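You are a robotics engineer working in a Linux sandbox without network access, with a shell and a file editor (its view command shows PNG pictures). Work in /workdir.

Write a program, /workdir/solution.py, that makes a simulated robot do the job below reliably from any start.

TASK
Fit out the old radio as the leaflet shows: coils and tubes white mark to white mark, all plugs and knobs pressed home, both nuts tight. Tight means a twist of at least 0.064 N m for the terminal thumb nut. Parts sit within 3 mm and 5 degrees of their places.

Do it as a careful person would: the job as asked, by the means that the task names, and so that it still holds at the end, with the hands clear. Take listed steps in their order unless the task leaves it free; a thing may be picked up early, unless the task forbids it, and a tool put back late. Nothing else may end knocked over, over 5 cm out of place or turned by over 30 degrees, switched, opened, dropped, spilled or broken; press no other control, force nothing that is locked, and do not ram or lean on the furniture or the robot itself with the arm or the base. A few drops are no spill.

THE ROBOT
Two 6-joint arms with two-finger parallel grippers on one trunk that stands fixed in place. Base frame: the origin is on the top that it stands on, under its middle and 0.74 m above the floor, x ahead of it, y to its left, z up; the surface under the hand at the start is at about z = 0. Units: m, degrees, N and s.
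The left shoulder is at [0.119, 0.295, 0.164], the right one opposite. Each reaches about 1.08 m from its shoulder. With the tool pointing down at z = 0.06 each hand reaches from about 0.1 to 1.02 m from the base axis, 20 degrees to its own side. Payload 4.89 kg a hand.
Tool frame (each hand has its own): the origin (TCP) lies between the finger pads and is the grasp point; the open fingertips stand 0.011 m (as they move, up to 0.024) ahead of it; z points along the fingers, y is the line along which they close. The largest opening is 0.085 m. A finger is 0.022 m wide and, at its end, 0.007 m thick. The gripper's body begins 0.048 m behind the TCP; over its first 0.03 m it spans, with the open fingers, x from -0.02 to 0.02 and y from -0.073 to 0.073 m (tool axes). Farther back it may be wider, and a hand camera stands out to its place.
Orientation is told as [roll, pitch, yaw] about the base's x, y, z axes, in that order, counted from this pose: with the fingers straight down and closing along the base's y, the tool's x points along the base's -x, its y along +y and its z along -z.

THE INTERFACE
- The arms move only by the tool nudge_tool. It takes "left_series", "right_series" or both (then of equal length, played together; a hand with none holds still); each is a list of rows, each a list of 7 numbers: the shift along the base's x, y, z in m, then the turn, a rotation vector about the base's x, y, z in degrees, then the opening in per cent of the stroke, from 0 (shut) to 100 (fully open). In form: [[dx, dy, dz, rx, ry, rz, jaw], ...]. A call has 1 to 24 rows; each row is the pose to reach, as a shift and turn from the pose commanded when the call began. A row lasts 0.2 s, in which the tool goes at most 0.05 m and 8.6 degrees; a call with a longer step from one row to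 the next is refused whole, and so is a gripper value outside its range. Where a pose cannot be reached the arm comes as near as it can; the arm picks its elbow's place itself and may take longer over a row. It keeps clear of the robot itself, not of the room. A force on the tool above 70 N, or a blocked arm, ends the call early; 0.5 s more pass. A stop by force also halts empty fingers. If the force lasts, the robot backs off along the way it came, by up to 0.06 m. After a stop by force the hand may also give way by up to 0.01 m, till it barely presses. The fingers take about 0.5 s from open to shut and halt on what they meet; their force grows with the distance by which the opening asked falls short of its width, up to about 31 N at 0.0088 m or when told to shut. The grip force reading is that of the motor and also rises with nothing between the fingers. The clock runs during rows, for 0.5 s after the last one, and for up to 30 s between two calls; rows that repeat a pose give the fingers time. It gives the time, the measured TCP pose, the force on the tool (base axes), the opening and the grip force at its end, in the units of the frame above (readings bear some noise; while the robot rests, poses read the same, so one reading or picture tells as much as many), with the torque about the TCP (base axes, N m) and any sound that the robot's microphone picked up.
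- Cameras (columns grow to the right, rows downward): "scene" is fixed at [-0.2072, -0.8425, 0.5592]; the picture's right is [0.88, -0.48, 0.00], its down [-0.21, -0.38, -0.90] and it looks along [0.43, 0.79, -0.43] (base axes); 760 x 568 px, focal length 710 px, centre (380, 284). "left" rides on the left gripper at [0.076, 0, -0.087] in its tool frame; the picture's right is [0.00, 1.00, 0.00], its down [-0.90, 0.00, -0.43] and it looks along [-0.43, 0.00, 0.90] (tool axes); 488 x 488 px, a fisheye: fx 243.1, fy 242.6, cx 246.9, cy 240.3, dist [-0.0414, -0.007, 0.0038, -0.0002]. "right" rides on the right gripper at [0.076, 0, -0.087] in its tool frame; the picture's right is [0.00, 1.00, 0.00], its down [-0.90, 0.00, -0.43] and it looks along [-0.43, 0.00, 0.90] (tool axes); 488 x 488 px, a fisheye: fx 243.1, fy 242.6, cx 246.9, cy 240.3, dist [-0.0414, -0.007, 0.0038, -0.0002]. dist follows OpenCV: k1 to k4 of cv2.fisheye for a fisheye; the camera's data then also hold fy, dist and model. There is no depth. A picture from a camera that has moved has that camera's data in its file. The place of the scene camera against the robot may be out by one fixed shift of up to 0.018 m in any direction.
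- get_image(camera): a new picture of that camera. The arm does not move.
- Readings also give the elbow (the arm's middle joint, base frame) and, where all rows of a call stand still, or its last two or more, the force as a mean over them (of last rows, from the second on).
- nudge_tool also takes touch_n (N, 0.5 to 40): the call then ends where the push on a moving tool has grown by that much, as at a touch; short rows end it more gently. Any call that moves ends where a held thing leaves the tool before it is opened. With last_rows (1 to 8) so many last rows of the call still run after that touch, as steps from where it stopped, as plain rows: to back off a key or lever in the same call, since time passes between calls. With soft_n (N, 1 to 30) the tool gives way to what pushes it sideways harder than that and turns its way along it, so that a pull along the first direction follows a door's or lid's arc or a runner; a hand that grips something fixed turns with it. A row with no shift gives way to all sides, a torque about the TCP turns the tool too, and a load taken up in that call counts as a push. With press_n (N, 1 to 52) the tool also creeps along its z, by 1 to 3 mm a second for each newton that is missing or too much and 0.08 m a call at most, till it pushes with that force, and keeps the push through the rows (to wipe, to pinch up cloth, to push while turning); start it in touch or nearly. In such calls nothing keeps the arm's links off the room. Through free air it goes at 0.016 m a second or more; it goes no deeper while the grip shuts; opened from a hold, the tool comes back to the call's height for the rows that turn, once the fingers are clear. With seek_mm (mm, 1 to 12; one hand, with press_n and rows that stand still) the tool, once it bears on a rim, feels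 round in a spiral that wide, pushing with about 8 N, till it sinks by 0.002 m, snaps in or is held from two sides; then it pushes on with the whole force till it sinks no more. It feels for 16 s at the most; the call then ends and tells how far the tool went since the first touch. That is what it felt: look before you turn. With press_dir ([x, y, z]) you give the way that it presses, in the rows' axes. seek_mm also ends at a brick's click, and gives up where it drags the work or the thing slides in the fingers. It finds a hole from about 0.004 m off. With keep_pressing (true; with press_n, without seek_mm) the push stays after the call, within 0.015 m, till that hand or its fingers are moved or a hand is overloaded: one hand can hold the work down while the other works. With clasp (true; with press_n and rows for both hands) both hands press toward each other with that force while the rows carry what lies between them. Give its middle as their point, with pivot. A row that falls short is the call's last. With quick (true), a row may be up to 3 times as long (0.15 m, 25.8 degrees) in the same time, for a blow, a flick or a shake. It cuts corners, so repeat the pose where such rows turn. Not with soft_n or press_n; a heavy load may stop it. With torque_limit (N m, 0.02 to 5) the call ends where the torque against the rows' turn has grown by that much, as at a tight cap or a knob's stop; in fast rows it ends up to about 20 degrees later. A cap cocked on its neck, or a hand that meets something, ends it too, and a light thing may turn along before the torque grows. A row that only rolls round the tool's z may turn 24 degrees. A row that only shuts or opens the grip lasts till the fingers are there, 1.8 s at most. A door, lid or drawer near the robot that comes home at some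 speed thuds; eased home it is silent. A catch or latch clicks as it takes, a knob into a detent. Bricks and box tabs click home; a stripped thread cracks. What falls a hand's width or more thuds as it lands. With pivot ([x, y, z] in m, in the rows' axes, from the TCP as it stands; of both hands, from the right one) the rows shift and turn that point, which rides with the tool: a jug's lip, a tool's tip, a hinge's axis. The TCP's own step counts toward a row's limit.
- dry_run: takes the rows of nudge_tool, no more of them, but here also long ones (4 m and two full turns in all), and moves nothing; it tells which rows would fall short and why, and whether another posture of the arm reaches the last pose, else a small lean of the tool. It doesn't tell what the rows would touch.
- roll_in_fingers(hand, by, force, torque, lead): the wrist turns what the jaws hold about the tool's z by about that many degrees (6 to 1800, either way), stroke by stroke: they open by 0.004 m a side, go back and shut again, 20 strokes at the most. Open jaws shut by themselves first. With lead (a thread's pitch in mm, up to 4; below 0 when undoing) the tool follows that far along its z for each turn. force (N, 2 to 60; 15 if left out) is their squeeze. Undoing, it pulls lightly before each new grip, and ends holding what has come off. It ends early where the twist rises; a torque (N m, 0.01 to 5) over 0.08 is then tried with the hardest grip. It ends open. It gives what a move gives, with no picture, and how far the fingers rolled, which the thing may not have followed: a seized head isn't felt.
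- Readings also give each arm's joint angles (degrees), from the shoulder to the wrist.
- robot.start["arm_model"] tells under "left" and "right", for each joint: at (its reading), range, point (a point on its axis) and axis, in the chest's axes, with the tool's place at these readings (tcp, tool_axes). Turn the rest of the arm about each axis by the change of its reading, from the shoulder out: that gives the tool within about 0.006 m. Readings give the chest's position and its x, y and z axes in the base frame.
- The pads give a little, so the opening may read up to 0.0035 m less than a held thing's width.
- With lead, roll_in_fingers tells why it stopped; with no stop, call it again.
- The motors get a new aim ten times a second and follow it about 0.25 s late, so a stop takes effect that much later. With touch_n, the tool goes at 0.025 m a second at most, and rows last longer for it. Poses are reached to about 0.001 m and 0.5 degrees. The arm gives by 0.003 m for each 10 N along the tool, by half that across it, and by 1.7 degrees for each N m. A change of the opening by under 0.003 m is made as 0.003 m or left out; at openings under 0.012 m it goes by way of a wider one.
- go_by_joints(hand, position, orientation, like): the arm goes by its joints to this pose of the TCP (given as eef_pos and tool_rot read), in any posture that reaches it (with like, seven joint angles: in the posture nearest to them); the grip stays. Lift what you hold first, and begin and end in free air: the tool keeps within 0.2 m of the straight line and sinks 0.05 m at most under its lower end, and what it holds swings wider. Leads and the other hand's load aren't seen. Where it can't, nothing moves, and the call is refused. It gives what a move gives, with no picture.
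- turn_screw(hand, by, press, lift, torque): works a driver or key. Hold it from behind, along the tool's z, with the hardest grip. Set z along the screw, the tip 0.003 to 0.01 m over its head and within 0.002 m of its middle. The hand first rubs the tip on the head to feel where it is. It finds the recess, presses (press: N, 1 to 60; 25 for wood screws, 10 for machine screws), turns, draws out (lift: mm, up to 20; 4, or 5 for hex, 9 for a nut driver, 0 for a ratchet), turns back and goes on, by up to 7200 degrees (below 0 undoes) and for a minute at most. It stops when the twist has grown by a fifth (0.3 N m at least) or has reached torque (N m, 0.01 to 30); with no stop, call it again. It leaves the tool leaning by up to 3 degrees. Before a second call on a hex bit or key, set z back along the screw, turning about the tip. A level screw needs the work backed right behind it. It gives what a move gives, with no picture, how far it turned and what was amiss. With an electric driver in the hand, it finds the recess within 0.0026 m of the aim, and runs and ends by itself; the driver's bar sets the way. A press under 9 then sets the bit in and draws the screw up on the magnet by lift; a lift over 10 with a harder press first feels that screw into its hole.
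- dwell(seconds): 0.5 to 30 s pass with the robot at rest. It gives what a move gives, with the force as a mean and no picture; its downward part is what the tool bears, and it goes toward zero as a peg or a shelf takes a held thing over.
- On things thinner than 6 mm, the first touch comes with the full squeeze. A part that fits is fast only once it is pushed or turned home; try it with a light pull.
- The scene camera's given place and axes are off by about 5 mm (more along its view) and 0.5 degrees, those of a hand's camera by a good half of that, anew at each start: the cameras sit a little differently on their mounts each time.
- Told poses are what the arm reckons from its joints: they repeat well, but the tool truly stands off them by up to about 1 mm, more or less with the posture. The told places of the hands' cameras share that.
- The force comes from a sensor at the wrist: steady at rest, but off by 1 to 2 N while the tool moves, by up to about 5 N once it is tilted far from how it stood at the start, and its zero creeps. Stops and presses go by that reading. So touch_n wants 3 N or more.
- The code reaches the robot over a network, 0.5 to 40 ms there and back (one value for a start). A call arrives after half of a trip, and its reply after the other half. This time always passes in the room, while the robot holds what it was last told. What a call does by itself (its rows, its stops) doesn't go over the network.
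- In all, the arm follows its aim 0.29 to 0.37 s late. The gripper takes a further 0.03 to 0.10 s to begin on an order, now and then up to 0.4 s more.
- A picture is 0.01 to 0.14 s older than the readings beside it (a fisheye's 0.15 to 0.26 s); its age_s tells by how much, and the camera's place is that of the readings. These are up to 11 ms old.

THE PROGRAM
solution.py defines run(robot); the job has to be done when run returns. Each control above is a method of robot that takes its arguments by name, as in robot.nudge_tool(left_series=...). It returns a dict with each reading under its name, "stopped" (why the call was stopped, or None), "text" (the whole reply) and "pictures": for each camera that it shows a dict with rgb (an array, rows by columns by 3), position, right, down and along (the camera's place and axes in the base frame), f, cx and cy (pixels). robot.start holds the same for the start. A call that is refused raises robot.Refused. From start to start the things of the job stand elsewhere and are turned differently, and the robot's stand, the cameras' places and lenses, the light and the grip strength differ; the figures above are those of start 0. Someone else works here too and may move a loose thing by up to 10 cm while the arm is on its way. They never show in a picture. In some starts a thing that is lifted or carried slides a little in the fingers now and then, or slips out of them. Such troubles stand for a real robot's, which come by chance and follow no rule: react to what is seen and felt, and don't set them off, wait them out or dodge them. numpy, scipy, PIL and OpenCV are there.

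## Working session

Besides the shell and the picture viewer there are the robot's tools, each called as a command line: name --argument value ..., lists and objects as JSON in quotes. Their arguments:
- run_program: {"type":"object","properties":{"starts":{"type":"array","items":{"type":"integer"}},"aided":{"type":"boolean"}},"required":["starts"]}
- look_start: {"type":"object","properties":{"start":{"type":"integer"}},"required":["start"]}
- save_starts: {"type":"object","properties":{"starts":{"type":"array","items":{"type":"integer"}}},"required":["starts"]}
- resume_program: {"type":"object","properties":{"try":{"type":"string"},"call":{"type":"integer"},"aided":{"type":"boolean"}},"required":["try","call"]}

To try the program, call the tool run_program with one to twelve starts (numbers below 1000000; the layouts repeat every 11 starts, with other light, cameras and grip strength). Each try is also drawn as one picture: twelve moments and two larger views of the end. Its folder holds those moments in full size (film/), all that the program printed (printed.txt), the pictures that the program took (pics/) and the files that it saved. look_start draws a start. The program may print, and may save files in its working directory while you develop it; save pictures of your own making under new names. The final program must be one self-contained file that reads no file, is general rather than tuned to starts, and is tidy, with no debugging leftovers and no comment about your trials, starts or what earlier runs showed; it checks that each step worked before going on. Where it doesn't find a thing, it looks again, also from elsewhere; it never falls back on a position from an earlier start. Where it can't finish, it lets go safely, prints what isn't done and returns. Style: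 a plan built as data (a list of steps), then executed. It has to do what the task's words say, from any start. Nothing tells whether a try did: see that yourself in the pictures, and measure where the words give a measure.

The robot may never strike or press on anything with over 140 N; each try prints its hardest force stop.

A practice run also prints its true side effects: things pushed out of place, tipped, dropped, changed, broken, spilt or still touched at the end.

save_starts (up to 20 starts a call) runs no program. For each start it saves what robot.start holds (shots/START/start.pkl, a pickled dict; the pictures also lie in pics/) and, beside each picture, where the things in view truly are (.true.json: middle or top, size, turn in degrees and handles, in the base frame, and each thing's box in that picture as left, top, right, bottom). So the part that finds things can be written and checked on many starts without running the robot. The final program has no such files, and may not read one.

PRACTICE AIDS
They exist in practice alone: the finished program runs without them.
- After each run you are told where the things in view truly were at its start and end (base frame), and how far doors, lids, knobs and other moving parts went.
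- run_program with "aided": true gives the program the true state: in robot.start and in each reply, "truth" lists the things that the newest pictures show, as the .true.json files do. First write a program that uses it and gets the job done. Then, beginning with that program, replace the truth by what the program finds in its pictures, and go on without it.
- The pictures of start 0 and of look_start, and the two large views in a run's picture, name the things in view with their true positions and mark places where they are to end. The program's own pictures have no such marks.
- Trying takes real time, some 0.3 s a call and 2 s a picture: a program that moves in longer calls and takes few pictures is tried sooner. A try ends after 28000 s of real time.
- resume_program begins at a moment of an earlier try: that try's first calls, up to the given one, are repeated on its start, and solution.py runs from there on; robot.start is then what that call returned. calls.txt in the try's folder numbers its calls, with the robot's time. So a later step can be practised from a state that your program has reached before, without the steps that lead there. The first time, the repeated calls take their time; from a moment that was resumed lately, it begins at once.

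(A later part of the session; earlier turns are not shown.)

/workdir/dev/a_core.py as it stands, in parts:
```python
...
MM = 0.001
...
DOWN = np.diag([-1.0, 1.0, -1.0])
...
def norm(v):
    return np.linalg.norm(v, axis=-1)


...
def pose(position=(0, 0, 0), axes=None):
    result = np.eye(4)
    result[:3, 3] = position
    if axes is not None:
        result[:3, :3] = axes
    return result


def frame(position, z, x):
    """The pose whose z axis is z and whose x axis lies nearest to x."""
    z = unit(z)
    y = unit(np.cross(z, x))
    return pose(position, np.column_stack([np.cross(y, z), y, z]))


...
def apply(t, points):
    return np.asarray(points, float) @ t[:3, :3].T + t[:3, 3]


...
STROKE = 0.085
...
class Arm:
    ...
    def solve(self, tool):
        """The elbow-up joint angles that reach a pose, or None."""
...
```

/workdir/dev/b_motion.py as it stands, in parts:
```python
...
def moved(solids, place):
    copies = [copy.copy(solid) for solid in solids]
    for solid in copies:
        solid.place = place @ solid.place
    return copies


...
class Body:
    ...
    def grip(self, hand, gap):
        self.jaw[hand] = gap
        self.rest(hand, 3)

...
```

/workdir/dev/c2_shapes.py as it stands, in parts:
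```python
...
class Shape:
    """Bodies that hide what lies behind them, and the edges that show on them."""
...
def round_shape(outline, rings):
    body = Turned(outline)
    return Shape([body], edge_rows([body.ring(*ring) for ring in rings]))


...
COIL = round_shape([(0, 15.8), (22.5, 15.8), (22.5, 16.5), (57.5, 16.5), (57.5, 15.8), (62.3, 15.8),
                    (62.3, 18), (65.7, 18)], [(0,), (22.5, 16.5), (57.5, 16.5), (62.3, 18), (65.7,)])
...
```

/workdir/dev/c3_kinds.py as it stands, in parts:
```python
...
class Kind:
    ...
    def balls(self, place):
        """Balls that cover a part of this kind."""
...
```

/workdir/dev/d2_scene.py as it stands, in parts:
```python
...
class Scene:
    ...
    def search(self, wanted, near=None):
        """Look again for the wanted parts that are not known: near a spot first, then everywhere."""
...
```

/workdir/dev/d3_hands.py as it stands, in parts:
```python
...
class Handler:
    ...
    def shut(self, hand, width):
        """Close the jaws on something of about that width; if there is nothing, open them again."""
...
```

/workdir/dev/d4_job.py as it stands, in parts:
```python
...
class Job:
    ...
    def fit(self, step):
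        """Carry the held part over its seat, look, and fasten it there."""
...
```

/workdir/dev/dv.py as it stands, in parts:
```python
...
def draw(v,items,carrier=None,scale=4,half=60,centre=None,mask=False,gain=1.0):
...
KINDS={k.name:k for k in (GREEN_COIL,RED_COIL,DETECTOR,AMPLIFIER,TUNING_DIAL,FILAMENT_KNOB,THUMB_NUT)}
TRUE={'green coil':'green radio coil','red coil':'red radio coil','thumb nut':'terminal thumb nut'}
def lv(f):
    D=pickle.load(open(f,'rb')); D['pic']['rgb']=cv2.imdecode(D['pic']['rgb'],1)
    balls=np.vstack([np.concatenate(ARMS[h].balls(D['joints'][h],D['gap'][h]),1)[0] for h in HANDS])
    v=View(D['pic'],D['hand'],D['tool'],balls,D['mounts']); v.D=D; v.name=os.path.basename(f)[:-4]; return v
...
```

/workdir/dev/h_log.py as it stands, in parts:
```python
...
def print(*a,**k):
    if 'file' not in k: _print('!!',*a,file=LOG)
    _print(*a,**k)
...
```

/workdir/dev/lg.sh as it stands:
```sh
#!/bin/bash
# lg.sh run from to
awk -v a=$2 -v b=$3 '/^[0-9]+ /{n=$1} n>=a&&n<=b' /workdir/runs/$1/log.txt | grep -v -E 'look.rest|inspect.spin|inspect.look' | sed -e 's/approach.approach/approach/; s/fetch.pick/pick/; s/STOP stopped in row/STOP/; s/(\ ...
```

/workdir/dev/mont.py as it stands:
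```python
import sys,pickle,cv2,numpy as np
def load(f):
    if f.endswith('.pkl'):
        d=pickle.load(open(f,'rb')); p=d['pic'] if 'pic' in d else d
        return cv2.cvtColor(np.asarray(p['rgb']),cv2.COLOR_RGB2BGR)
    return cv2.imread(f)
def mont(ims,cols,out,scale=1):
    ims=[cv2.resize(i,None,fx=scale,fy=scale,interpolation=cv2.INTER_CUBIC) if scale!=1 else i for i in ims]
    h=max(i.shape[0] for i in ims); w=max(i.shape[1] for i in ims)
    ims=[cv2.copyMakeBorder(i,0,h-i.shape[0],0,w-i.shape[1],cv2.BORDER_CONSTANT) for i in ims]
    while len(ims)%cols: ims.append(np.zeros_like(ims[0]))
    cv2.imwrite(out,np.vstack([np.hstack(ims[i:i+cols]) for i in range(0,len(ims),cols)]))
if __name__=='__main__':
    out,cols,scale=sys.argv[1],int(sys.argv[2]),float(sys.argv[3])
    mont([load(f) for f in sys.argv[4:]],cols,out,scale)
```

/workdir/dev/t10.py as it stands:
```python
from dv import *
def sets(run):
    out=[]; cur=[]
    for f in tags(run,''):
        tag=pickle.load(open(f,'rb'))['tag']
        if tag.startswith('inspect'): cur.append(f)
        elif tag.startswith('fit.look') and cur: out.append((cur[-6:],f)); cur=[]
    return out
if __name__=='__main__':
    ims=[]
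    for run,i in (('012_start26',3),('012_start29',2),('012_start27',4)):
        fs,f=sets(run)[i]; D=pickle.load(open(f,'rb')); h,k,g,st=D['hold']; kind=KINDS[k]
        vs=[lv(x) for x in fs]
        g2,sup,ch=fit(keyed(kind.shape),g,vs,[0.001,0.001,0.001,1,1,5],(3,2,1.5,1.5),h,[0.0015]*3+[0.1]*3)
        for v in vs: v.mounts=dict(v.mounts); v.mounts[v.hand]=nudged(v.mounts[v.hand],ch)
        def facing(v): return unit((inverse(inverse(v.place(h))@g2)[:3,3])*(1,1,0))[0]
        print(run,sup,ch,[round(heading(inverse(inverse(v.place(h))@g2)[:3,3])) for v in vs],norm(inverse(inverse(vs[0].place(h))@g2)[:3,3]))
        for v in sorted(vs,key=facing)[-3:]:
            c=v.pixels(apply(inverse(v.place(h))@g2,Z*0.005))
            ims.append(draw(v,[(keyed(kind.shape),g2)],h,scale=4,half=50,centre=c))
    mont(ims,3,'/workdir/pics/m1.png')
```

```bash
cd /workdir/dev; cat > t12.py <<'EOF'
from t10 import *
ims=[]
for d in sorted(glob.glob('/workdir/runs/012_*')):
    out=[]
    for fs,f in sets(os.path.basename(d)):
        v=lv(f); D=v.D; h,k,g,st=D['hold']; kind=KINDS[k]
        g0=frame(g[:3,3],g[:3,2],X); piv=pose(Z*0.05)
        sh=Shape(moved(kind.shape.bodies,np.eye(4)),kind.shape.marks)
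        g2,sup,_=fit(kind.shape,g0,[v],[0.006,0.0003,0.003,0.3,6,0],(7,5,4,3,2,1.5),h)
        tip=lambda T: apply(T,-Z*0.014); mid=lambda T: apply(T,Z*0.06)
        out.append(f"{k[:3]} s{sup:.2f} tip{np.round((tip(g2)-tip(g0))*1000,1).tolist()} top{(mid(g2)-mid(g0))[0]*1000:.1f}")
        if d[-2:] in('30','26'): ims.append(draw(v,[(kind.shape,g2)],h,scale=2,half=75))
    print(d[-2:],' | '.join(out))
mont(ims[:12],4,'/workdir/pics/m1.png')
EOF
python3 t12.py
```

```text
22 gre s0.60 tip[-0.4, -0.0, -0.3] top-0.5 | red s0.60 tip[0.5, 0.2, -1.1] top-0.2 | det s0.60 tip[1.2, -0.1, -4.2] top2.2 | amp s0.55 tip[1.0, 0.0, -2.7] top2.2 | amp s0.53 tip[0.7, -0.1, -2.1] top2.0 | amp s0.52 tip[1.5, -0.0, -3.9] top2.9
23 gre s0.44 tip[0.0, 0.1, 0.2] top-0.2 | red s0.58 tip[0.7, -0.0, -0.5] top0.2 | det s0.61 tip[2.1, 0.2, -3.9] top2.4 | amp s0.53 tip[1.4, 0.0, -2.3] top2.0 | amp s0.50 tip[1.3, -0.1, -2.8] top3.0 | amp s0.48 tip[0.9, 0.1, -4.0] top3.3
24 gre s0.59 tip[-0.0, 0.1, 1.8] top-0.2 | red s0.68 tip[0.2, -0.0, 1.6] top-0.0 | det s0.69 tip[1.2, 0.1, -2.2] top2.4 | amp s0.65 tip[1.2, 0.1, -0.7] top1.9 | amp s0.29 tip[4.3, -0.0, -1.7] top-2.3 | amp s0.37 tip[-2.4, -0.2, -0.3] top2.7
25 gre s0.65 tip[0.7, -0.1, -0.1] top0.3 | red s0.63 tip[0.6, -0.1, -0.1] top-0.1 | det s0.63 tip[1.0, 0.0, -4.0] top2.5 | amp s0.63 tip[0.8, -0.0, -1.9] top2.1 | amp s0.59 tip[1.3, 0.0, -2.4] top2.5 | amp s0.60 tip[1.3, 0.1, -2.8] top2.8
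26 gre s0.58 tip[-0.4, -0.1, 0.5] top-0.7 | red s0.55 tip[0.1, 0.1, 0.4] top-0.2 | det s0.55 tip[1.3, 0.1, -3.6] top2.5 | amp s0.64 tip[0.4, 0.1, -1.9] top2.0 | amp s0.55 tip[0.6, 0.0, -1.5] top1.7 | amp s0.50 tip[1.9, -0.0, -3.6] top2.8
27 gre s0.59 tip[0.3, -0.1, -0.1] top0.0 | red s0.72 tip[0.1, -0.0, -1.3] top0.2 | det s0.65 tip[1.9, 0.0, -3.4] top2.0 | amp s0.68 tip[1.8, 0.2, -2.9] top2.4 | amp s0.63 tip[2.1, 0.2, -2.8] top2.0 | amp s0.58 tip[2.3, 0.1, -2.7] top2.2
28 gre s0.69 tip[0.0, -0.0, 0.3] top-0.2 | red s0.42 tip[-0.8, -0.0, -0.6] top1.6 | det s0.63 tip[0.9, -0.0, -3.4] top2.4 | amp s0.64 tip[2.2, 0.1, -2.8] top2.2 | amp s0.62 tip[2.1, 0.2, -2.3] top2.3 | amp s0.59 tip[2.7, 0.1, -2.2] top2.0
29 gre s0.60 tip[0.2, 0.0, -0.6] top-0.5 | red s0.70 tip[0.3, -0.1, -0.6] top-0.2 | det s0.68 tip[0.9, 0.2, -4.2] top3.4
30 gre s0.40 tip[-2.6, -0.0, 0.9] top-1.8 | red s0.47 tip[0.6, 0.1, 0.1] top0.0 | det s0.28 tip[-4.2, -0.1, -1.1] top1.1 | det s0.53 tip[1.2, 0.2, -3.6] top2.5 | amp s0.51 tip[2.1, 0.1, -3.4] top2.6 | amp s0.25 tip[-2.2, -0.0, -1.3] top1.1
31 gre s0.49 tip[1.4, -0.1, 0.1] top0.3 | red s0.59 tip[0.7, -0.2, 0.1] top0.2 | det s0.59 tip[2.3, -0.4, -3.3] top2.7 | amp s0.63 tip[2.1, 0.1, -2.6] top3.1 | amp s0.46 tip[1.7, -0.0, -1.0] top2.2 | amp s0.46 tip[3.0, 0.0, -2.1] top2.5
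32 
```

View /workdir/pics/m1.png

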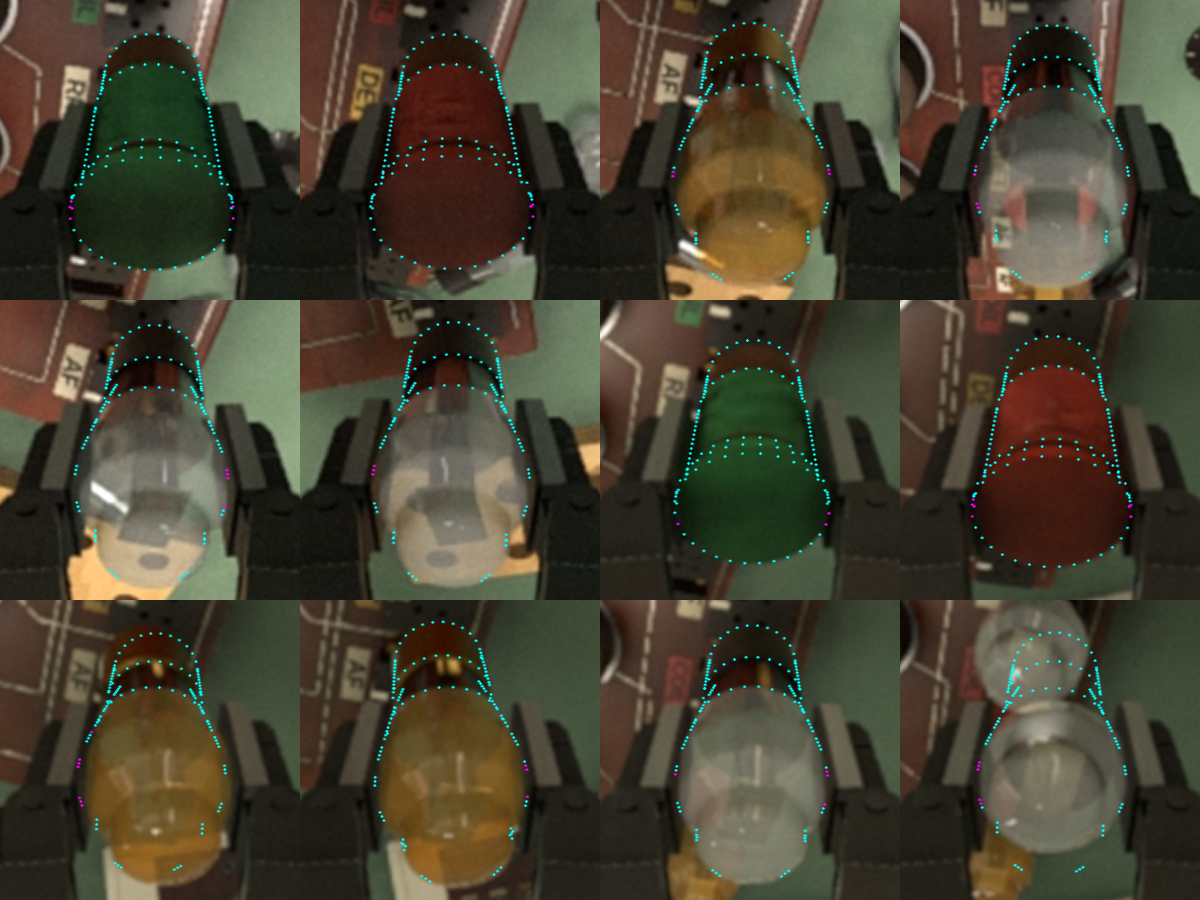

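```bash
cd /workdir/dev; cat > t12.py <<'EOF'
from t10 import *
def foot(kind):
    r=kind.base/2
    return round_shape([(0,r),(22.5 if kind.shape is COIL else 24,r)],[(0,r,40)])
for d in sorted(glob.glob('/workdir/runs/012_*')):
    out=[]
    for fs,f in sets(os.path.basename(d)):
        v=lv(f); D=v.D; h,k,g,st=D['hold']; kind=KINDS[k]
        g0=frame(g[:3,3],g[:3,2],X)
        g2,sup,_=fit(foot(kind),g0,[v],[0.004,0.001,0,0,0,0],(7,5,4,3,2,1.5),h)
        g3,sup3,_=fit(kind.shape,g0,[v],[0.004,0.001,0,0,0,0],(7,5,4,3,2,1.5),h)
        out.append(f"{k[:3]} s{sup:.2f} {np.round((g2-g0)[:2,3]*1000,1).tolist()} / s{sup3:.2f} {(g3-g0)[0,3]*1000:.1f}")
    print(d[-2:],' | '.join(out))
EOF
python3 t12.py
```

```text
22 gre s0.66 [-0.6, 0.0] / s0.58 -0.7 | red s0.46 [-0.2, 0.5] / s0.50 -1.1 | det s0.62 [-0.4, -0.8] / s0.48 0.1 | amp s0.62 [-0.1, 0.3] / s0.51 0.6 | amp s0.49 [-0.5, 0.1] / s0.46 0.6 | amp s0.56 [-1.2, 0.2] / s0.47 0.4
23 gre s0.47 [-0.1, 0.5] / s0.45 -0.0 | red s0.57 [0.3, -0.0] / s0.54 -0.0 | det s0.65 [0.0, 0.3] / s0.54 0.6 | amp s0.41 [-1.1, 0.2] / s0.49 0.9 | amp s0.36 [0.2, -0.0] / s0.43 1.4 | amp s0.45 [-0.4, 0.4] / s0.41 0.6
24 gre s0.71 [0.5, 0.1] / s0.54 1.0 | red s0.78 [0.6, -0.0] / s0.61 0.9 | det s0.72 [0.4, 0.0] / s0.65 1.0 | amp s0.68 [0.8, 0.2] / s0.65 1.5 | amp s0.35 [3.0, -0.1] / s0.28 -2.4 | amp s0.59 [-1.0, -0.4] / s0.36 3.0
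25 gre s0.83 [0.2, -0.2] / s0.64 0.2 | red s0.63 [0.4, -0.1] / s0.61 -0.1 | det s0.68 [-0.3, -0.0] / s0.55 0.3 | amp s0.71 [0.2, -0.0] / s0.59 0.8 | amp s0.55 [1.8, -0.8] / s0.54 1.1 | amp s0.41 [0.2, 0.1] / s0.52 1.2
26 gre s0.76 [-0.2, -0.2] / s0.57 -0.2 | red s0.62 [0.1, 0.1] / s0.56 0.0 | det s0.65 [-0.2, 0.4] / s0.50 0.3 | amp s0.91 [-0.1, -0.0] / s0.60 0.8 | amp s0.49 [0.3, -0.5] / s0.51 0.8 | amp s0.60 [-0.8, 0.0] / s0.52 0.9
27 gre s0.67 [0.1, -0.2] / s0.58 -0.1 | red s0.74 [-0.4, -0.1] / s0.64 -0.7 | det s0.70 [0.4, 0.1] / s0.60 0.6 | amp s0.66 [0.5, 0.5] / s0.61 1.1 | amp s0.63 [0.6, 0.1] / s0.56 0.9 | amp s0.60 [0.4, 0.4] / s0.57 0.9
28 gre s0.83 [0.1, -0.0] / s0.69 0.1 | red s0.49 [0.7, 0.4] / s0.45 0.2 | det s0.70 [-0.2, -0.0] / s0.53 0.7 | amp s0.48 [0.2, 0.2] / s0.58 1.0 | amp s0.46 [0.9, -1.2] / s0.59 1.2 | amp s0.45 [1.9, -1.1] / s0.53 1.1
29 gre s0.71 [-0.3, 0.1] / s0.53 -1.0 | red s0.70 [-0.2, -0.0] / s0.65 -0.6 | det s0.69 [-0.2, 0.1] / s0.55 0.7
30 gre s0.36 [-0.2, -0.3] / s0.38 -1.1 | red s0.36 [0.2, 0.5] / s0.47 0.2 | det s0.31 [1.1, -1.2] / s0.32 1.3 | det s0.52 [-0.1, 0.3] / s0.46 0.8 | amp s0.38 [-0.4, 0.4] / s0.44 0.9 | amp s0.23 [1.4, 0.4] / s0.23 1.3
31 gre s0.54 [0.1, -0.8] / s0.48 0.3 | red s0.56 [0.6, -0.5] / s0.58 0.4 | det s0.55 [0.7, -0.8] / s0.59 1.2 | amp s0.52 [1.1, 0.6] / s0.57 1.5 | amp s0.57 [0.9, -1.0] / s0.47 1.5 | amp s0.42 [3.9, -0.7] / s0.43 1.6
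32 
```

```bash
cd /workdir; dev/lg.sh 012_start32 48 82 230; cd dev; cat > t13.py <<'EOF'
from dv import *
ims=[]
for n in sys.argv[2:]:
    v=lv(f'/workdir/runs/{sys.argv[1]}/v/{int(n):04d}.pkl'); D=v.D; items=[]
    if D['hold']: h,k,g,st=D['hold']; items.append((KINDS[k].shape,D['tool'][h]@g))
    else: items+=[(KINDS[k].shape,P) for k,P in D['loose']]
    ims.append(draw(v,items,scale=1.3,half=None))
    print(n,D['tag'],D['hand'],[(t['name'],t['centre'],t['yaw'],t['tilt']) for t in D['truth'] or [] if D['hold'] and TRUE.get(D['hold'][1],D['hold'][1])==t['name']], D['hold'] and apply(items[0][1],Z*(KINDS[k].length-0.014)/2))
mont(ims,min(3,len(ims)) if len(ims)!=4 else 2,'/workdir/pics/m1.png')
EOF
python3 t13.py 012_start32 51 60 62
```

```text
48 survey.calibrate.look IMG left
   fit survey.calibrate sup 0.76 d [0.2, -1.2, -0.0] [-0.1, 0.0, 0.1] cam [-0.6, -0.72, -2.38, 0.11, 0.37, -0.09]
   grasp green coil left direct at [132.7, 129.7, 16.8] tilt 2 w 31.5 spare 0.016
49 pick.approach.travel.drive l t=66.6 [110.0, 120.2, 91.7] [-0.1, -2.1, 23.4] F [0.4, -0.4, -0.4] g 47.2 0.1    
51 pick.approach.look IMG left
   fit pick.approach.confirm.fit_resting sup 0.67 d [-0.1, -1.0, -0.7] [-0.8, -0.0, -0.0] cam 
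52 pick.settle.glide l t=68.5 [109.7, 121.4, 72.1] [0.0, -2.0, 22.5] F [0.1, -0.7, 0.1] g 47.2 0.1    
53 pick.settle.glide l t=69.3 [110.1, 119.9, 70.8] [0.0, -2.1, 22.5] F [0.1, -0.5, 0.1] g 47.2 0.0    
54 pick.feel l t=71.7 [111.1, 122.1, 27.6] [0.0, -2.0, 22.5] F [0.3, 0.3, 0.3] g 47.2 0.1 {'touch_n': 6}   
55 pick.shut.grip.rest l t=73.2 [111.1, 122.1, 27.7] [0.0, -2.0, 22.5] F [0.1, 0.2, 0.4] g 31.7 44.8    
   hold left green coil hand over [11.1, -0.0, 11.8] axis [-1.0, -0.0, 0.001] x -180.0
56 pick.glide l t=74.8 [111.1, 122.2, 92.0] [0.2, -1.7, 22.5] F [-0.1, -0.4, -1.2] g 31.7 45.4    
57 hand_over.travel.drive l t=79.0 [329.9, 1.1, 216.5] [-0.1, -45.0, -89.8] F [0.2, 0.4, 0.5] g 31.7 44.6    
58 hand_over.travel.drive r t=81.5 [329.8, -101.3, 301.9] [0.1, -45.0, 89.7] F [-0.1, -0.5, -2.6] g 58.1 0.1    
60 hand_over.look IMG left
62 hand_over.look IMG right
   fit hand_over.refit sup 0.28 d [-0.6, 0.4, -1.1] [0.6, 1.0, 0.0] cam 
63 hand_over.glide r t=84.3 [330.3, -78.6, 280.6] [0.5, -44.5, 90.0] F [0.2, -0.3, -3.1] g 58.1 0.1    
64 hand_over.feel r t=87.3 [330.2, -36.0, 237.8] [0.5, -44.4, 90.0] F [-0.2, -0.2, -2.1] g 58.1 0.1 {'touch_n': 7}   
65 hand_over.shut.grip.rest r t=89.0 [329.9, -37.0, 239.5] [0.5, -44.4, 90.0] F [-0.8, -2.8, 1.7] g 0.0 34.9    
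66 hand_over.shut.grip.rest r t=90.6 [330.0, -36.6, 238.2] [0.5, -44.3, 89.9] F [-0.1, -0.1, -3.1] g 57.8 0.1    
67 hand_over.glide r t=92.2 [331.0, -99.5, 302.0] [0.5, -44.4, 89.9] F [-0.6, -0.1, -2.9] g 57.8 0.0    
!! green coil in socket 1: the other hand missed it
68 hand_over.travel.make_way.drive r t=94.5 [372.3, -228.4, 389.3] [0.0, -0.4, 95.6] F [-0.4, 0.4, 0.5] g 57.8 0.0    
69 hand_over.travel.drive l t=95.8 [330.1, 1.6, 217.0] [0.1, -44.8, -90.1] F [0.7, 0.4, 0.5] g 31.7 44.5    
70 hand_over.travel.drive r t=98.0 [329.9, -101.5, 302.0] [-0.1, -45.0, 90.2] F [0.4, 0.2, -2.6] g 57.8 0.0    
72 hand_over.look IMG left
74 hand_over.look IMG right
   fit hand_over.refit sup 0.29 d [-0.3, -0.1, -0.3] [0.3, -0.7, -0.0] cam 
75 hand_over.glide r t=100.8 [331.0, -80.2, 279.4] [0.2, -45.7, 90.0] F [0.0, -0.4, -2.4] g 57.8 0.1    
76 hand_over.feel r t=104.0 [329.7, -37.4, 238.4] [0.2, -45.7, 90.0] F [-0.3, -1.2, -2.6] g 57.8 0.0 {'touch_n': 7}   
77 hand_over.shut.grip.rest r t=105.7 [330.6, -37.8, 239.5] [0.2, -45.7, 90.0] F [-1.1, -3.5, 0.4] g 0.0 35.0    
78 hand_over.shut.grip.rest r t=107.3 [330.3, -37.7, 238.2] [-0.2, -46.1, 90.3] F [-0.1, -0.2, -3.0] g 58.1 0.0    
79 hand_over.glide r t=108.9 [330.6, -101.9, 300.3] [-0.3, -46.1, 90.3] F [-0.5, 0.4, -3.4] g 58.1 0.0    
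!! green coil in socket 1: the other hand missed it
80 hand_over.travel.make_way.drive r t=111.3 [372.7, -228.4, 389.6] [-0.1, -0.2, 97.0] F [-0.6, -0.1, -0.5] g 58.1 0.0    
81 hand_over.travel.drive l t=112.5 [330.0, 1.4, 216.9] [0.1, -44.8, -90.1] F [0.7, 0.4, 0.4] g 31.7 44.6    
82 hand_over.travel.drive r t=114.8 [330.2, -101.6, 302.0] [0.2, -45.0, 89.9] F [-0.3, -0.9, -3.0] g 58.1 0.1    
51 fetch.pick.approach.approach.look left [] None
60 hand_over.look left [('green radio coil', [0.33, -0.028, 0.198], -64.0, 120)] [ 0.33   -0.0177  0.2186]
62 hand_over.look right [('green radio coil', [0.33, -0.028, 0.198], -64.0, 120)] [ 0.33   -0.0177  0.2186]
```

View /workdir/pics/m1.png

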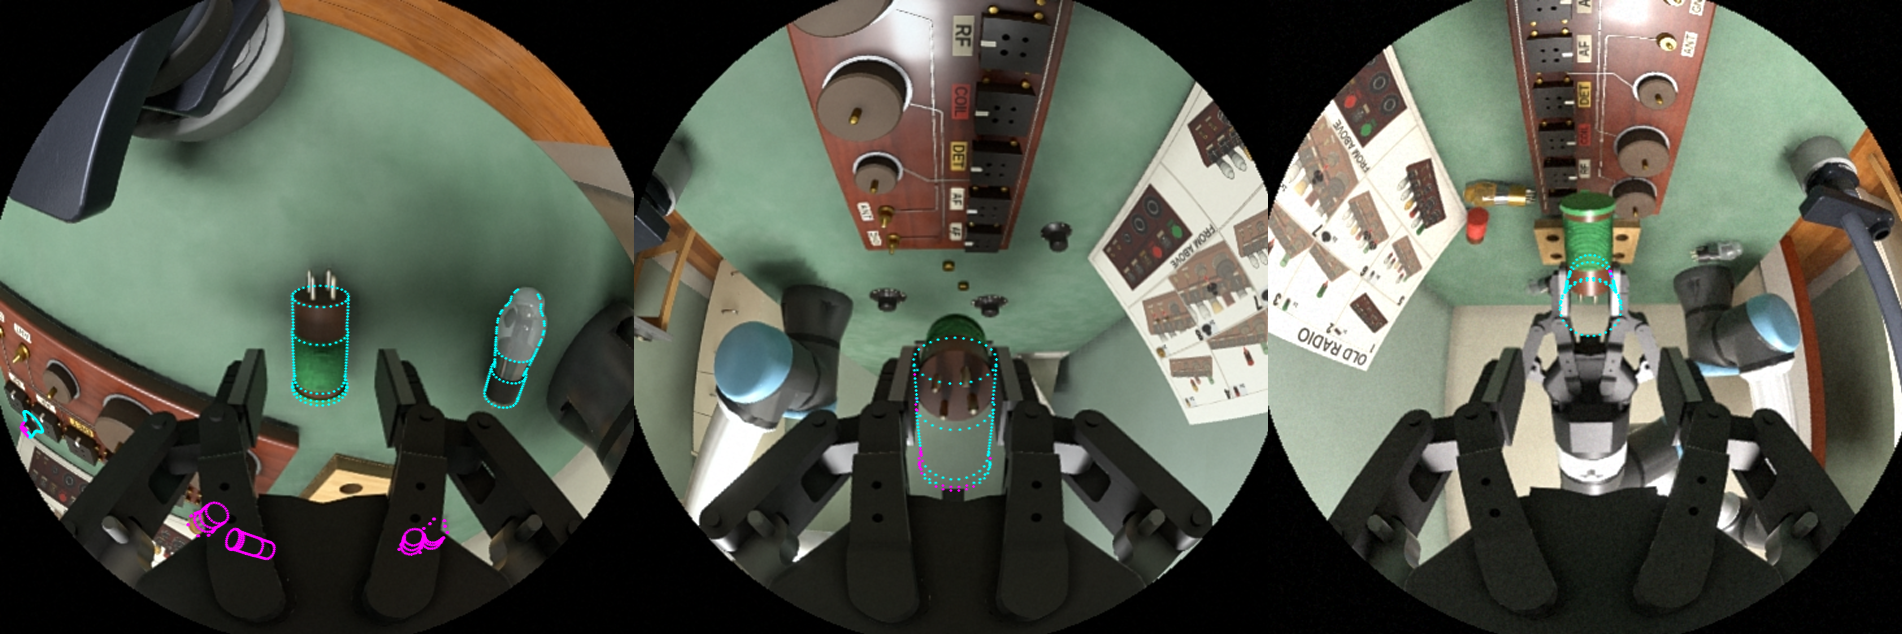

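```bash
cd /workdir/dev; cat > t14.py <<'EOF'
import re,sys,glob
for d in sorted(glob.glob(f'/workdir/runs/{sys.argv[1]}_*')):
    L=open(d+'/log.txt').read().split('\n'); out=[]
    for i,l in enumerate(L):
        if 'pick.shut.grip.rest' in l and 'hold' in L[i+1] and ('coil' in L[i+1] or 'tube' in L[i+1]):
            g=re.search(r' g (\S+) (\S+)',l); k=L[i+1].split()[2][:3]; pos=re.search(r'\[(.*?)\] axis \[(.*?)\]',L[i+1])
            f=[x for x in L[i+1:i+14] if 'hand_over.refit' in x]
            m=re.search(r'sup (\S+) d \[(.*?)\] \[(.*?)\]',f[0]) if f else None
            p=eval(pos.group(1)); ax=eval(pos.group(2)); along=-(p[0]*ax[0]+(p[2]-11)*ax[2])
            out.append(f"{k} g{g.group(1)} a{along:.0f}"+(f" s{m.group(1)} z{eval(m.group(2))[2]:.0f} r{eval(m.group(3))[1]:.0f}" if m else ' -'))
    print(d[-2:],'F',g.group(2),' | '.join(out))
EOF
python3 t14.py 012
```

```text
22 F 32.4 gre g31.2 a11 s0.56 z2 r1 | red g31.2 a12 s0.62 z1 r0 | det g30.5 a11 s0.55 z1 r0 | amp g30.5 a12 s0.46 z1 r-1 | amp g30.5 a11 s0.49 z1 r-1 | amp g30.7 a12 s0.49 z-2 r-1
23 F 32.9 gre g31.7 a11 s0.60 z1 r-1 | red g14.8 a-14 s0.76 z1 r-1 | det g30.7 a11 s0.56 z1 r-1 | amp g30.4 a10 s0.52 z0 r-1 | amp g30.7 a11 s0.61 z1 r-2 | amp g30.7 a11 s0.47 z-3 r-3
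24 F 44.0 gre g31.2 a12 s0.60 z1 r0 | red g31.2 a11 s0.64 z1 r0 | det g26.9 a91 - | det g31.2 a11 s0.62 z1 r0 | amp g30.4 a10 s0.54 z1 r-0 | amp g30.8 a11 s0.55 z0 r-0 | amp g30.4 a12 s0.62 z0 r-1 | amp g26.5 a90 -
25 F 38.7 gre g31.4 a11 s0.57 z-0 r1 | red g31.4 a11 s0.64 z0 r-0 | det g30.7 a11 s0.62 z0 r-2 | amp g30.4 a11 s0.55 z1 r-1 | amp g30.4 a11 s0.54 z1 r-1 | amp g31.4 a13 s0.64 z1 r-0
26 F 34.4 gre g31.2 a11 s0.62 z0 r0 | red g31.2 a12 s0.68 z1 r0 | det g30.4 a11 s0.60 z0 r-1 | amp g14.8 a-13 s0.67 z1 r-1 | amp g35.6 a60 - | amp g30.7 a12 s0.54 z1 r-1 | amp g30.7 a11 s0.67 z-0 r-2
27 F 30.0 gre g31.2 a12 s0.62 z1 r-1 | red g31.2 a11 s0.59 z0 r-0 | det g30.7 a8 s0.55 z1 r1 | amp g30.7 a10 s0.50 z1 r-1 | amp g31.2 a11 s0.49 z0 r-1 | amp g28.1 a93 - | amp g30.7 a11 s0.50 z2 r-0
28 F 35.5 gre g31.2 a11 s0.63 z1 r-0 | red g31.2 a11 s0.66 z1 r-0 | det g30.4 a12 s0.62 z0 r-1 | amp g30.8 a11 s0.57 z0 r-1 | amp g30.4 a11 s0.59 z0 r-1 | amp g30.8 a11 s0.57 z1 r-1
29 F 24.4 gre g31.1 a11 s0.62 z-0 r0 | red g31.1 a10 s0.68 z1 r-0 | det g30.5 a11 s0.61 z1 r-1
30 F 32.0 gre g31.6 a11 s0.58 z2 r0 | red g31.3 a12 s0.57 z0 r-0 | det g30.4 a11 s0.51 z0 r-4 | amp g30.7 a11 s0.54 z0 r-1 | amp g30.4 a11 s0.57 z1 r-1
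31 F 39.6 gre g31.2 a11 s0.65 z0 r-1 | red g31.2 a10 s0.67 z1 r2 | det g30.4 a11 s0.53 z1 r2 | amp g30.8 a10 s0.52 z-0 r-2 | amp g30.4 a11 s0.52 z2 r3 | amp g30.8 a10 s0.58 z-2 r-2
32 F 44.8 gre g31.7 a11 s0.28 z-1 r1
```

```bash
cd /workdir; f(){ grep -n -B$3 "$2" runs/$1/log.txt | grep -E 'grasp|feel|shut|!!|fit ' | sed -e 's/approach.approach/approach/; s/fetch.pick/pick/; s/STOP stopped in row/STOP/; s/the force on the tool changed.*/touch/' | cut -c1-190; }; f 012_start26 'missed it' 10; echo; f 012_start27 'missed it' 10; echo;  f 012_start28 'missed it' 10
```

```text
306-   grasp amplifier tube left direct at [326.4, 269.8, 16.7] tilt 2 w 30.2 spare 0.008
311-   fit pick.approach.confirm.fit_resting sup 0.54 d [0.0, 1.4, -0.2] [2.1, 0.1, -0.0] cam 
314-265 pick.feel l t=372.8 [359.5, 257.4, 41.9] [0.0, -2.4, 160.3] F [-0.5, 0.9, 1.8] g 38.0 0.6 {'touch_n': 6} STOP 9 (left hand): touch
316:!! amplifier tube in socket 5: the fingers missed it
317-   grasp amplifier tube left direct at [326.6, 269.5, 16.7] tilt 2 w 30.2 spare 0.008
322-   fit pick.approach.confirm.fit_resting sup 0.57 d [-0.0, 0.1, 0.6] [-0.1, 0.0, 0.0] cam 
325-273 pick.feel l t=385.5 [359.6, 257.4, 41.6] [-0.4, 2.2, -19.9] F [-0.4, 1.1, 1.5] g 38.0 0.1 {'touch_n': 6} STOP 9 (left hand): touch
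327:!! amplifier tube in socket 5: the fingers missed it
328-   grasp amplifier tube right direct at [326.1, 269.9, 16.8] tilt 2 w 30.2 spare 0.008
333-   fit pick.approach.confirm.fit_resting sup 0.53 d [-0.1, -0.2, -1.0] [-0.4, 0.0, 0.0] cam 
336-281 pick.feel r t=397.5 [361.2, 257.9, 42.3] [0.2, -1.7, 159.6] F [0.6, 1.3, 0.4] g 37.7 0.0 {'touch_n': 6} STOP 8 (right hand): touch
338:!! amplifier tube in socket 5: the fingers missed it
424-   fit pick.approach.confirm.fit_resting sup 0.59 d [0.1, -0.2, 0.6] [0.8, 0.2, 0.0] cam 
427-355 pick.feel l t=502.4 [359.6, 257.0, 41.9] [0.2, -2.3, 160.7] F [-0.4, 0.9, 1.7] g 38.0 0.1 {'touch_n': 6} STOP 8 (left hand): touch
429:!! amplifier tube in socket 6: the fingers missed it
430-   grasp amplifier tube left direct at [326.3, 269.2, 16.9] tilt 2 w 30.2 spare 0.008
435-   fit pick.approach.confirm.fit_resting sup 0.64 d [0.2, 0.5, 0.9] [0.2, 0.3, 0.0] cam 
438-363 pick.feel l t=514.8 [359.7, 258.9, 39.7] [-0.3, 2.6, -19.4] F [-0.6, 1.1, 0.5] g 38.0 0.1 {'touch_n': 6} STOP 9 (left hand): touch
440:!! amplifier tube in socket 6: the fingers missed it
441-   grasp amplifier tube right direct at [325.6, 269.8, 17.5] tilt 3 w 30.2 spare 0.008
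446-   fit pick.approach.confirm.fit_resting sup 0.57 d [-0.0, -0.5, -1.7] [-0.6, 0.1, 0.0] cam 
449-371 pick.feel r t=526.5 [361.1, 257.1, 42.5] [0.2, -2.9, 159.9] F [0.2, 0.6, 1.7] g 38.5 0.0 {'touch_n': 6} STOP 9 (right hand): touch
451:!! amplifier tube in socket 6: the fingers missed it
452-   grasp amplifier tube right direct at [327.2, 269.3, 17.5] tilt 3 w 30.2 spare 0.008
457-   fit pick.approach.confirm.fit_resting sup 0.52 d [-0.0, 0.4, 0.6] [-0.2, 0.0, -0.0] cam 
460-379 pick.feel r t=539.0 [360.7, 258.0, 42.5] [-0.1, 2.7, -20.0] F [0.6, 0.7, 2.2] g 38.5 0.0 {'touch_n': 6} STOP 8 (right hand): touch
462:!! amplifier tube in socket 6: the fingers missed it

372-   grasp amplifier tube left direct at [319.3, 122.3, 17.8] tilt 3 w 14.5 spare 0.008
376-   fit pick.approach.confirm.fit_resting sup 0.63 d [-0.0, 0.2, 0.9] [0.6, -0.1, -0.0] cam 
379-319 pick.feel l t=480.6 [261.7, 108.1, 49.8] [-0.2, -2.7, 13.8] F [-0.9, 0.3, 2.5] g 22.3 0.0 {'touch_n': 6} STOP 7 (left hand): touch
381:!! amplifier tube in socket 6: the fingers missed it
382-   grasp amplifier tube left direct at [320.1, 122.8, 17.7] tilt 3 w 14.5 spare 0.008
387-   fit pick.approach.confirm.fit_resting sup 0.61 d [-0.0, 0.6, -0.4] [0.2, 0.1, -0.0] cam 
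390-327 pick.feel l t=493.6 [261.1, 106.7, 50.0] [-0.1, 3.0, -166.0] F [-1.3, 0.7, 2.3] g 22.3 0.0 {'touch_n': 6} STOP 7 (left hand): touch
392:!! amplifier tube in socket 6: the fingers missed it
393-   grasp amplifier tube left INDIRECT at [319.8, 122.2, 17.8] tilt 30 w 23.3 spare 0.016
398-   fit pick.approach.confirm.fit_resting sup 0.71 d [0.1, -1.8, -0.3] [-2.1, -0.1, -0.0] cam 
401-335 pick.feel l t=505.4 [365.4, 116.9, 45.9] [-30.0, 2.6, -167.9] F [0.3, 0.5, 4.1] g 39.6 0.1 {'touch_n': 6} STOP 9 (left hand): touch
403:!! amplifier tube in socket 6: the fingers missed it
404-   grasp amplifier tube right direct at [319.4, 122.2, 17.8] tilt 3 w 30.2 spare 0.008
409-   fit pick.approach.confirm.fit_resting sup 0.58 d [0.1, -1.0, 0.3] [-0.2, 0.3, -0.0] cam 
412-343 pick.feel r t=518.0 [283.3, 116.6, 60.0] [-0.2, -3.3, 11.7] F [-0.4, 0.2, 0.0] g 37.9 0.0 {'touch_n': 6} STOP 6 (right hand): touch
414:!! amplifier tube in socket 6: the fingers missed it
422-   grasp amplifier tube right INDIRECT at [320.3, 121.9, 18.7] tilt 30 w 23.3 spare 0.016
427-   fit pick.approach.confirm.fit_resting sup 0.68 d [0.1, -1.4, -0.4] [-1.6, 0.1, 0.0] cam 
430-355 pick.feel r t=536.9 [366.1, 116.8, 46.5] [-30.0, 3.6, -168.3] F [0.7, -0.5, 0.9] g 37.9 0.0 {'touch_n': 6} STOP 9 (right hand): touch
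432:!! amplifier tube in socket 6: the fingers missed it

497-   fit pick.approach.confirm.fit_resting sup 0.56 d [0.1, 0.1, 0.0] [0.0, 0.0, 0.0] cam 
500-415 pick.feel r t=600.5 [472.9, -230.4, 33.6] [-0.1, 0.0, -75.2] F [-0.2, 0.8, 0.5] g 40.1 0.0 {'touch_n': 6}   
501-416 pick.shut.grip.rest r t=601.9 [472.8, -230.4, 33.6] [-0.1, 0.0, -74.7] F [-0.3, 0.6, 0.3] g 0.0 29.2    
502-417 pick.shut.grip.rest r t=603.6 [472.8, -230.4, 33.5] [-0.1, 0.0, -74.7] F [-0.4, 0.4, 0.3] g 40.1 0.1    
504:!! filament knob on shaft 3: the fingers missed it
```

```bash
cd /workdir/dev; python3 t13.py 012_start26 262 270; cp ../pics/m1.png ../pics/m2.png; python3 t13.py 012_start27 316 340; python3 - <<'EOF'
import cv2,numpy as np
a=cv2.imread('/workdir/pics/m2.png'); b=cv2.imread('/workdir/pics/m1.png')
h=a.shape[0]; c=lambda im,i: im[110:480,i*h+100:i*h+530]
cv2.imwrite('/workdir/pics/m1.png',np.vstack([np.hstack([c(a,0),c(a,1)]),np.hstack([c(b,0),c(b,1)])]))
import pickle
for r,n in (('26',262),('27',316)):
    D=pickle.load(open(f'/workdir/runs/012_start{r}/v/{n:04d}.pkl','rb')); print([(t['name'],t['centre'],t['yaw'],t['tilt']) for t in D['truth'] if 'tube' in t['name']],D['holder'] is not None and D['holder'][:3,3])
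EOF
```

```text
262 fetch.pick.approach.approach.look left [] None
270 fetch.pick.approach.approach.look left [] None
316 fetch.pick.approach.approach.look left [] None
340 fetch.pick.approach.approach.look right [] None
[('detector tube', [0.35, 0.074, 0.081], 92.0, 2), ('amplifier tube', [0.355, -0.037, 0.081], 92.0, 1), ('amplifier tube', [0.332, 0.267, 0.017], 62.0, 88), ('amplifier tube', [0.273, 0.185, 0.017], -24.0, 88), ('tube holder', [0.333, 0.355, 0.01], -90.0, 0)] [3.28200367e-01 3.53312820e-01 7.86341470e-05]
[('detector tube', [0.314, -0.118, 0.081], -90.0, 1), ('amplifier tube', [0.314, -0.005, 0.081], -90.0, 1), ('amplifier tube', [0.313, 0.121, 0.017], 107.0, 87), ('amplifier tube', [0.316, -0.173, 0.081], -90.0, 2), ('tube holder', [0.283, 0.205, 0.01], -90.0, 0)] [2.82437284e-01 2.01656613e-01 7.25835755e-05]
```

View /workdir/pics/m1.png

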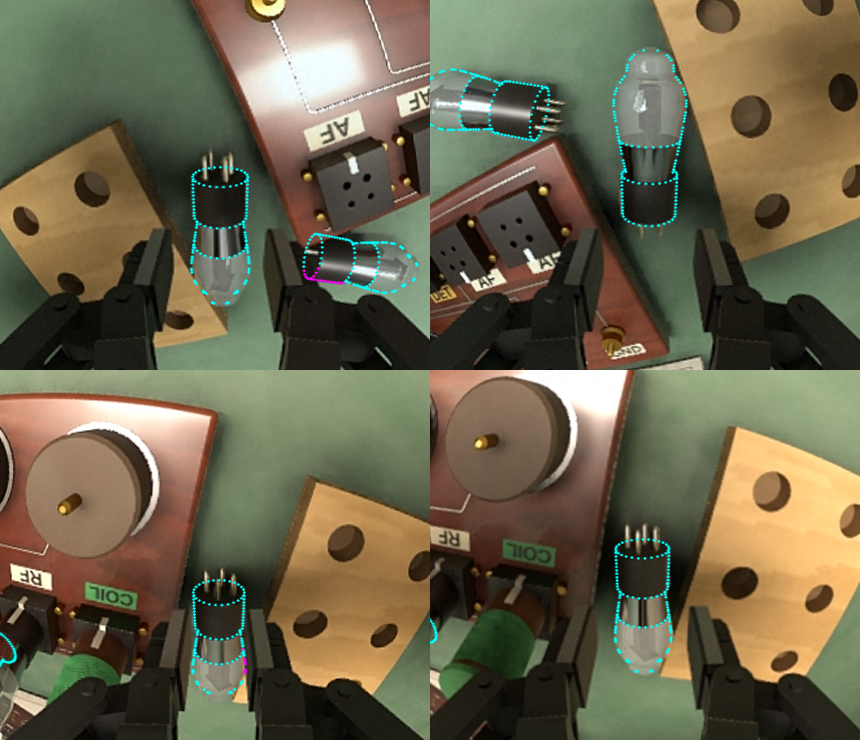

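```bash
cd /workdir; n=$(grep -B1 'passed its limit at 70' runs/012_start31/log.txt | grep -oE '^[0-9]+' | tail -1); echo $n; dev/lg.sh 012_start31 $((n-8)) $((n+4)) 330; n=$(grep -B1 'fell short' runs/012_start23/log.txt | grep -oE '^[0-9]+' | tail -1); dev/lg.sh 012_start23 $((n-3)) $((n+3)) 420
```

```text
329
322 pick.approach.look IMG left
   fit pick.approach.confirm.fit_resting sup 0.71 d [-0.1, 0.1, -0.3] [-0.2, 0.1, 0.0] cam 
323 pick.settle.glide l t=447.1 [223.8, 372.2, 67.4] [0.0, -22.5, -165.9] F [0.7, 0.1, 0.6] g 46.0 0.0    
324 pick.settle.glide l t=447.9 [223.1, 373.5, 67.5] [0.0, -22.4, -165.9] F [0.5, 0.1, 0.7] g 46.0 0.0    
325 pick.feel l t=450.6 [206.9, 368.9, 25.3] [0.0, -22.4, -165.9] F [0.9, 0.4, 0.4] g 46.0 0.1 {'touch_n': 6}   
326 pick.shut.grip.rest l t=452.0 [207.4, 369.0, 25.9] [0.0, -22.6, -165.9] F [0.4, -0.1, 4.1] g 30.8 39.6    
   hold left amplifier tube hand over [9.8, 0.0, 7.6] axis [-0.939, 0.0, 0.343] x -180.0
327 pick.glide l t=453.2 [208.3, 368.1, 48.8] [0.2, -21.2, -165.6] F [4.8, -0.7, -7.4] g 30.4 39.9    left hand out of reach, approached as far as the arm can: row 3 (row 3: the arm would meet the robot's body; short by 0.014 m and 0.0 degrees)
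328 hand_over.travel.make_way.drive r t=455.4 [418.7, -58.3, 346.1] [0.0, 0.0, -57.3] F [0.0, -0.6, 0.3] g 0.0 32.0    
329 hand_over.travel.drive l t=456.4 [211.8, 367.7, 26.3] [1.1, -22.6, -168.3] F [0.3, 0.6, 0.8] g 30.4 39.4  STOP 2 : the force on the tool passed its limit at 70 N (the readings are from after the   left hand out of reach, approached as far as the arm can: row 1 (row 1: the arm would meet the robot's body; short by 0.005 m and
!! amplifier tube in socket 6: the left arm was stopped in row 2 : the force on the tool passed its limit at 70 N (the readings are from after the stop)
330 hand_over.travel.drive l t=461.9 [383.0, 149.3, 173.2] [-37.5, 6.4, 19.9] F [1.2, 0.3, -2.3] g 30.4 39.4    stops so far: 1, the hardest at 70 N
331 hand_over.travel.drive l t=465.6 [330.6, 1.8, 212.2] [0.3, -65.1, -89.8] F [2.4, 0.2, -3.4] g 30.4 40.0    stops so far: 1, the hardest at 70 N
332 hand_over.travel.drive r t=470.6 [330.5, -110.0, 309.2] [0.2, -45.0, 90.0] F [1.3, -1.0, -0.8] g 57.6 0.1    stops so far: 1, the hardest at 70 N
379 pick.approach.look IMG right
   fit pick.approach.confirm.fit_resting sup 0.41 d [-0.6, 0.6, -0.0] [0.0, 0.0, 0.0] cam 
380 pick.settle.glide r t=528.6 [233.8, -398.2, 78.6] [0.0, -15.2, 150.1] F [-0.3, 0.0, -0.4] g 49.9 0.1    
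381 pick.feel r t=529.8 [232.3, -397.6, 72.1] [0.0, -15.2, 150.1] F [0.6, 0.5, 0.3] g 49.9 0.0 {'touch_n': 6}   right hand out of reach, approached as far as the arm can: row 3 (row 3: the arm would meet the robot's body; short by 0.007 m and 0.0 degrees)
!! tuning dial on shaft 2: the right hand fell short of its aim
   grasp tuning dial right INDIRECT at [218.9, -389.4, 12.2] tilt 28 w 33.7 spare 0.016
382 pick.approach.travel.drive r t=532.8 [254.2, -368.1, 92.5] [0.0, -27.6, -149.9] F [0.7, -0.3, -0.7] g 49.9 0.0    
384 pick.approach.look IMG right
   fit pick.approach.confirm.fit_resting sup 0.55 d [-0.3, -1.0, -0.2] [0.0, 0.0, 0.0] cam 
```

```bash
cd /workdir/dev; grep -B4 '^322 ' ../runs/012_start31/log.txt | grep grasp; python3 t13.py 012_start31 322; cat > t15.py <<'EOF'
from dv import *
from scipy.spatial.transform import Rotation
for h,p,r in (('left',[207.4, 369.0, 25.9],[0.0, -22.6, -165.9]),('left',[208.3, 368.1, 48.8],[0.2, -21.2, -165.6]),('left',[207.4, 369.0, 65],[0.0, -22.6, -165.9]),('left',[207.4, 369.0, 90],[0.0, -22.6, -165.9]),('right',[232.3, -397.6, 72.1],[0.0, -15.2, 150.1]),('right',[230.7, -396.7, 65],[0.0, -15.2, 150.1])):
    T=pose(np.array(p)*MM,Rotation.from_euler('xyz',r,degrees=True).as_matrix()@DOWN); q=ARMS[h].solve(T)
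    near,far,hand=ARMS[h].balls(q,STROKE); outer=np.concatenate([far[:,10:],hand],1)[0]; n=near[0]
    d=norm(outer[:,None,:3]-n[None,:,:3])-outer[:,None,3]-n[None,:,3]
    d1=d[:,:-7]; i,j=np.unravel_index(d1.argmin(),d1.shape)
    print(h,q.round(0),f'{d1.min()*1000:.1f}',i,len(far[0])-10,j,outer[i]*1000,n[j]*1000)
EOF
python3 t15.py
```

```text
   grasp amplifier tube left direct at [169.1, 358.9, 17.1] tilt 22 w 30.2 spare 0.016
322 fetch.pick.approach.approach.look left [] None
left [-27. -27. 158. 109.  95. 168.] 39.3 10 20 13 [198.754  340.6828 294.3909  44.    ] [ 95.1947 282.7772 227.2979  53.    ]
left [-28. -33. 156. 102.  95. 168.] 42.2 20 20 9 [244.9863 377.8978 146.6934  40.    ] [119.87   306.1943 164.      63.    ]
left [-27. -34. 153.  97.  95. 168.] 42.9 57 20 10 [246.4627 323.9077 129.6247  21.    ] [132.6175 279.5732 164.      63.    ]
left [-27. -37. 150.  91.  95. 168.] 35.9 56 20 10 [237.3202 319.2914 130.6212  18.    ] [132.6175 279.5732 164.      63.    ]
right [-38. -40. 154.  99.  92. 172.] 45.4 20 20 9 [ 256.1655 -411.3233  173.4267   40.    ] [ 140.1092 -319.3681  164.       63.    ]
right [-39. -39. 155. 100.  92. 172.] 43.1 20 20 9 [ 254.5655 -410.4233  166.3267   40.    ] [ 140.2698 -319.4959  164.       63.    ]
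```

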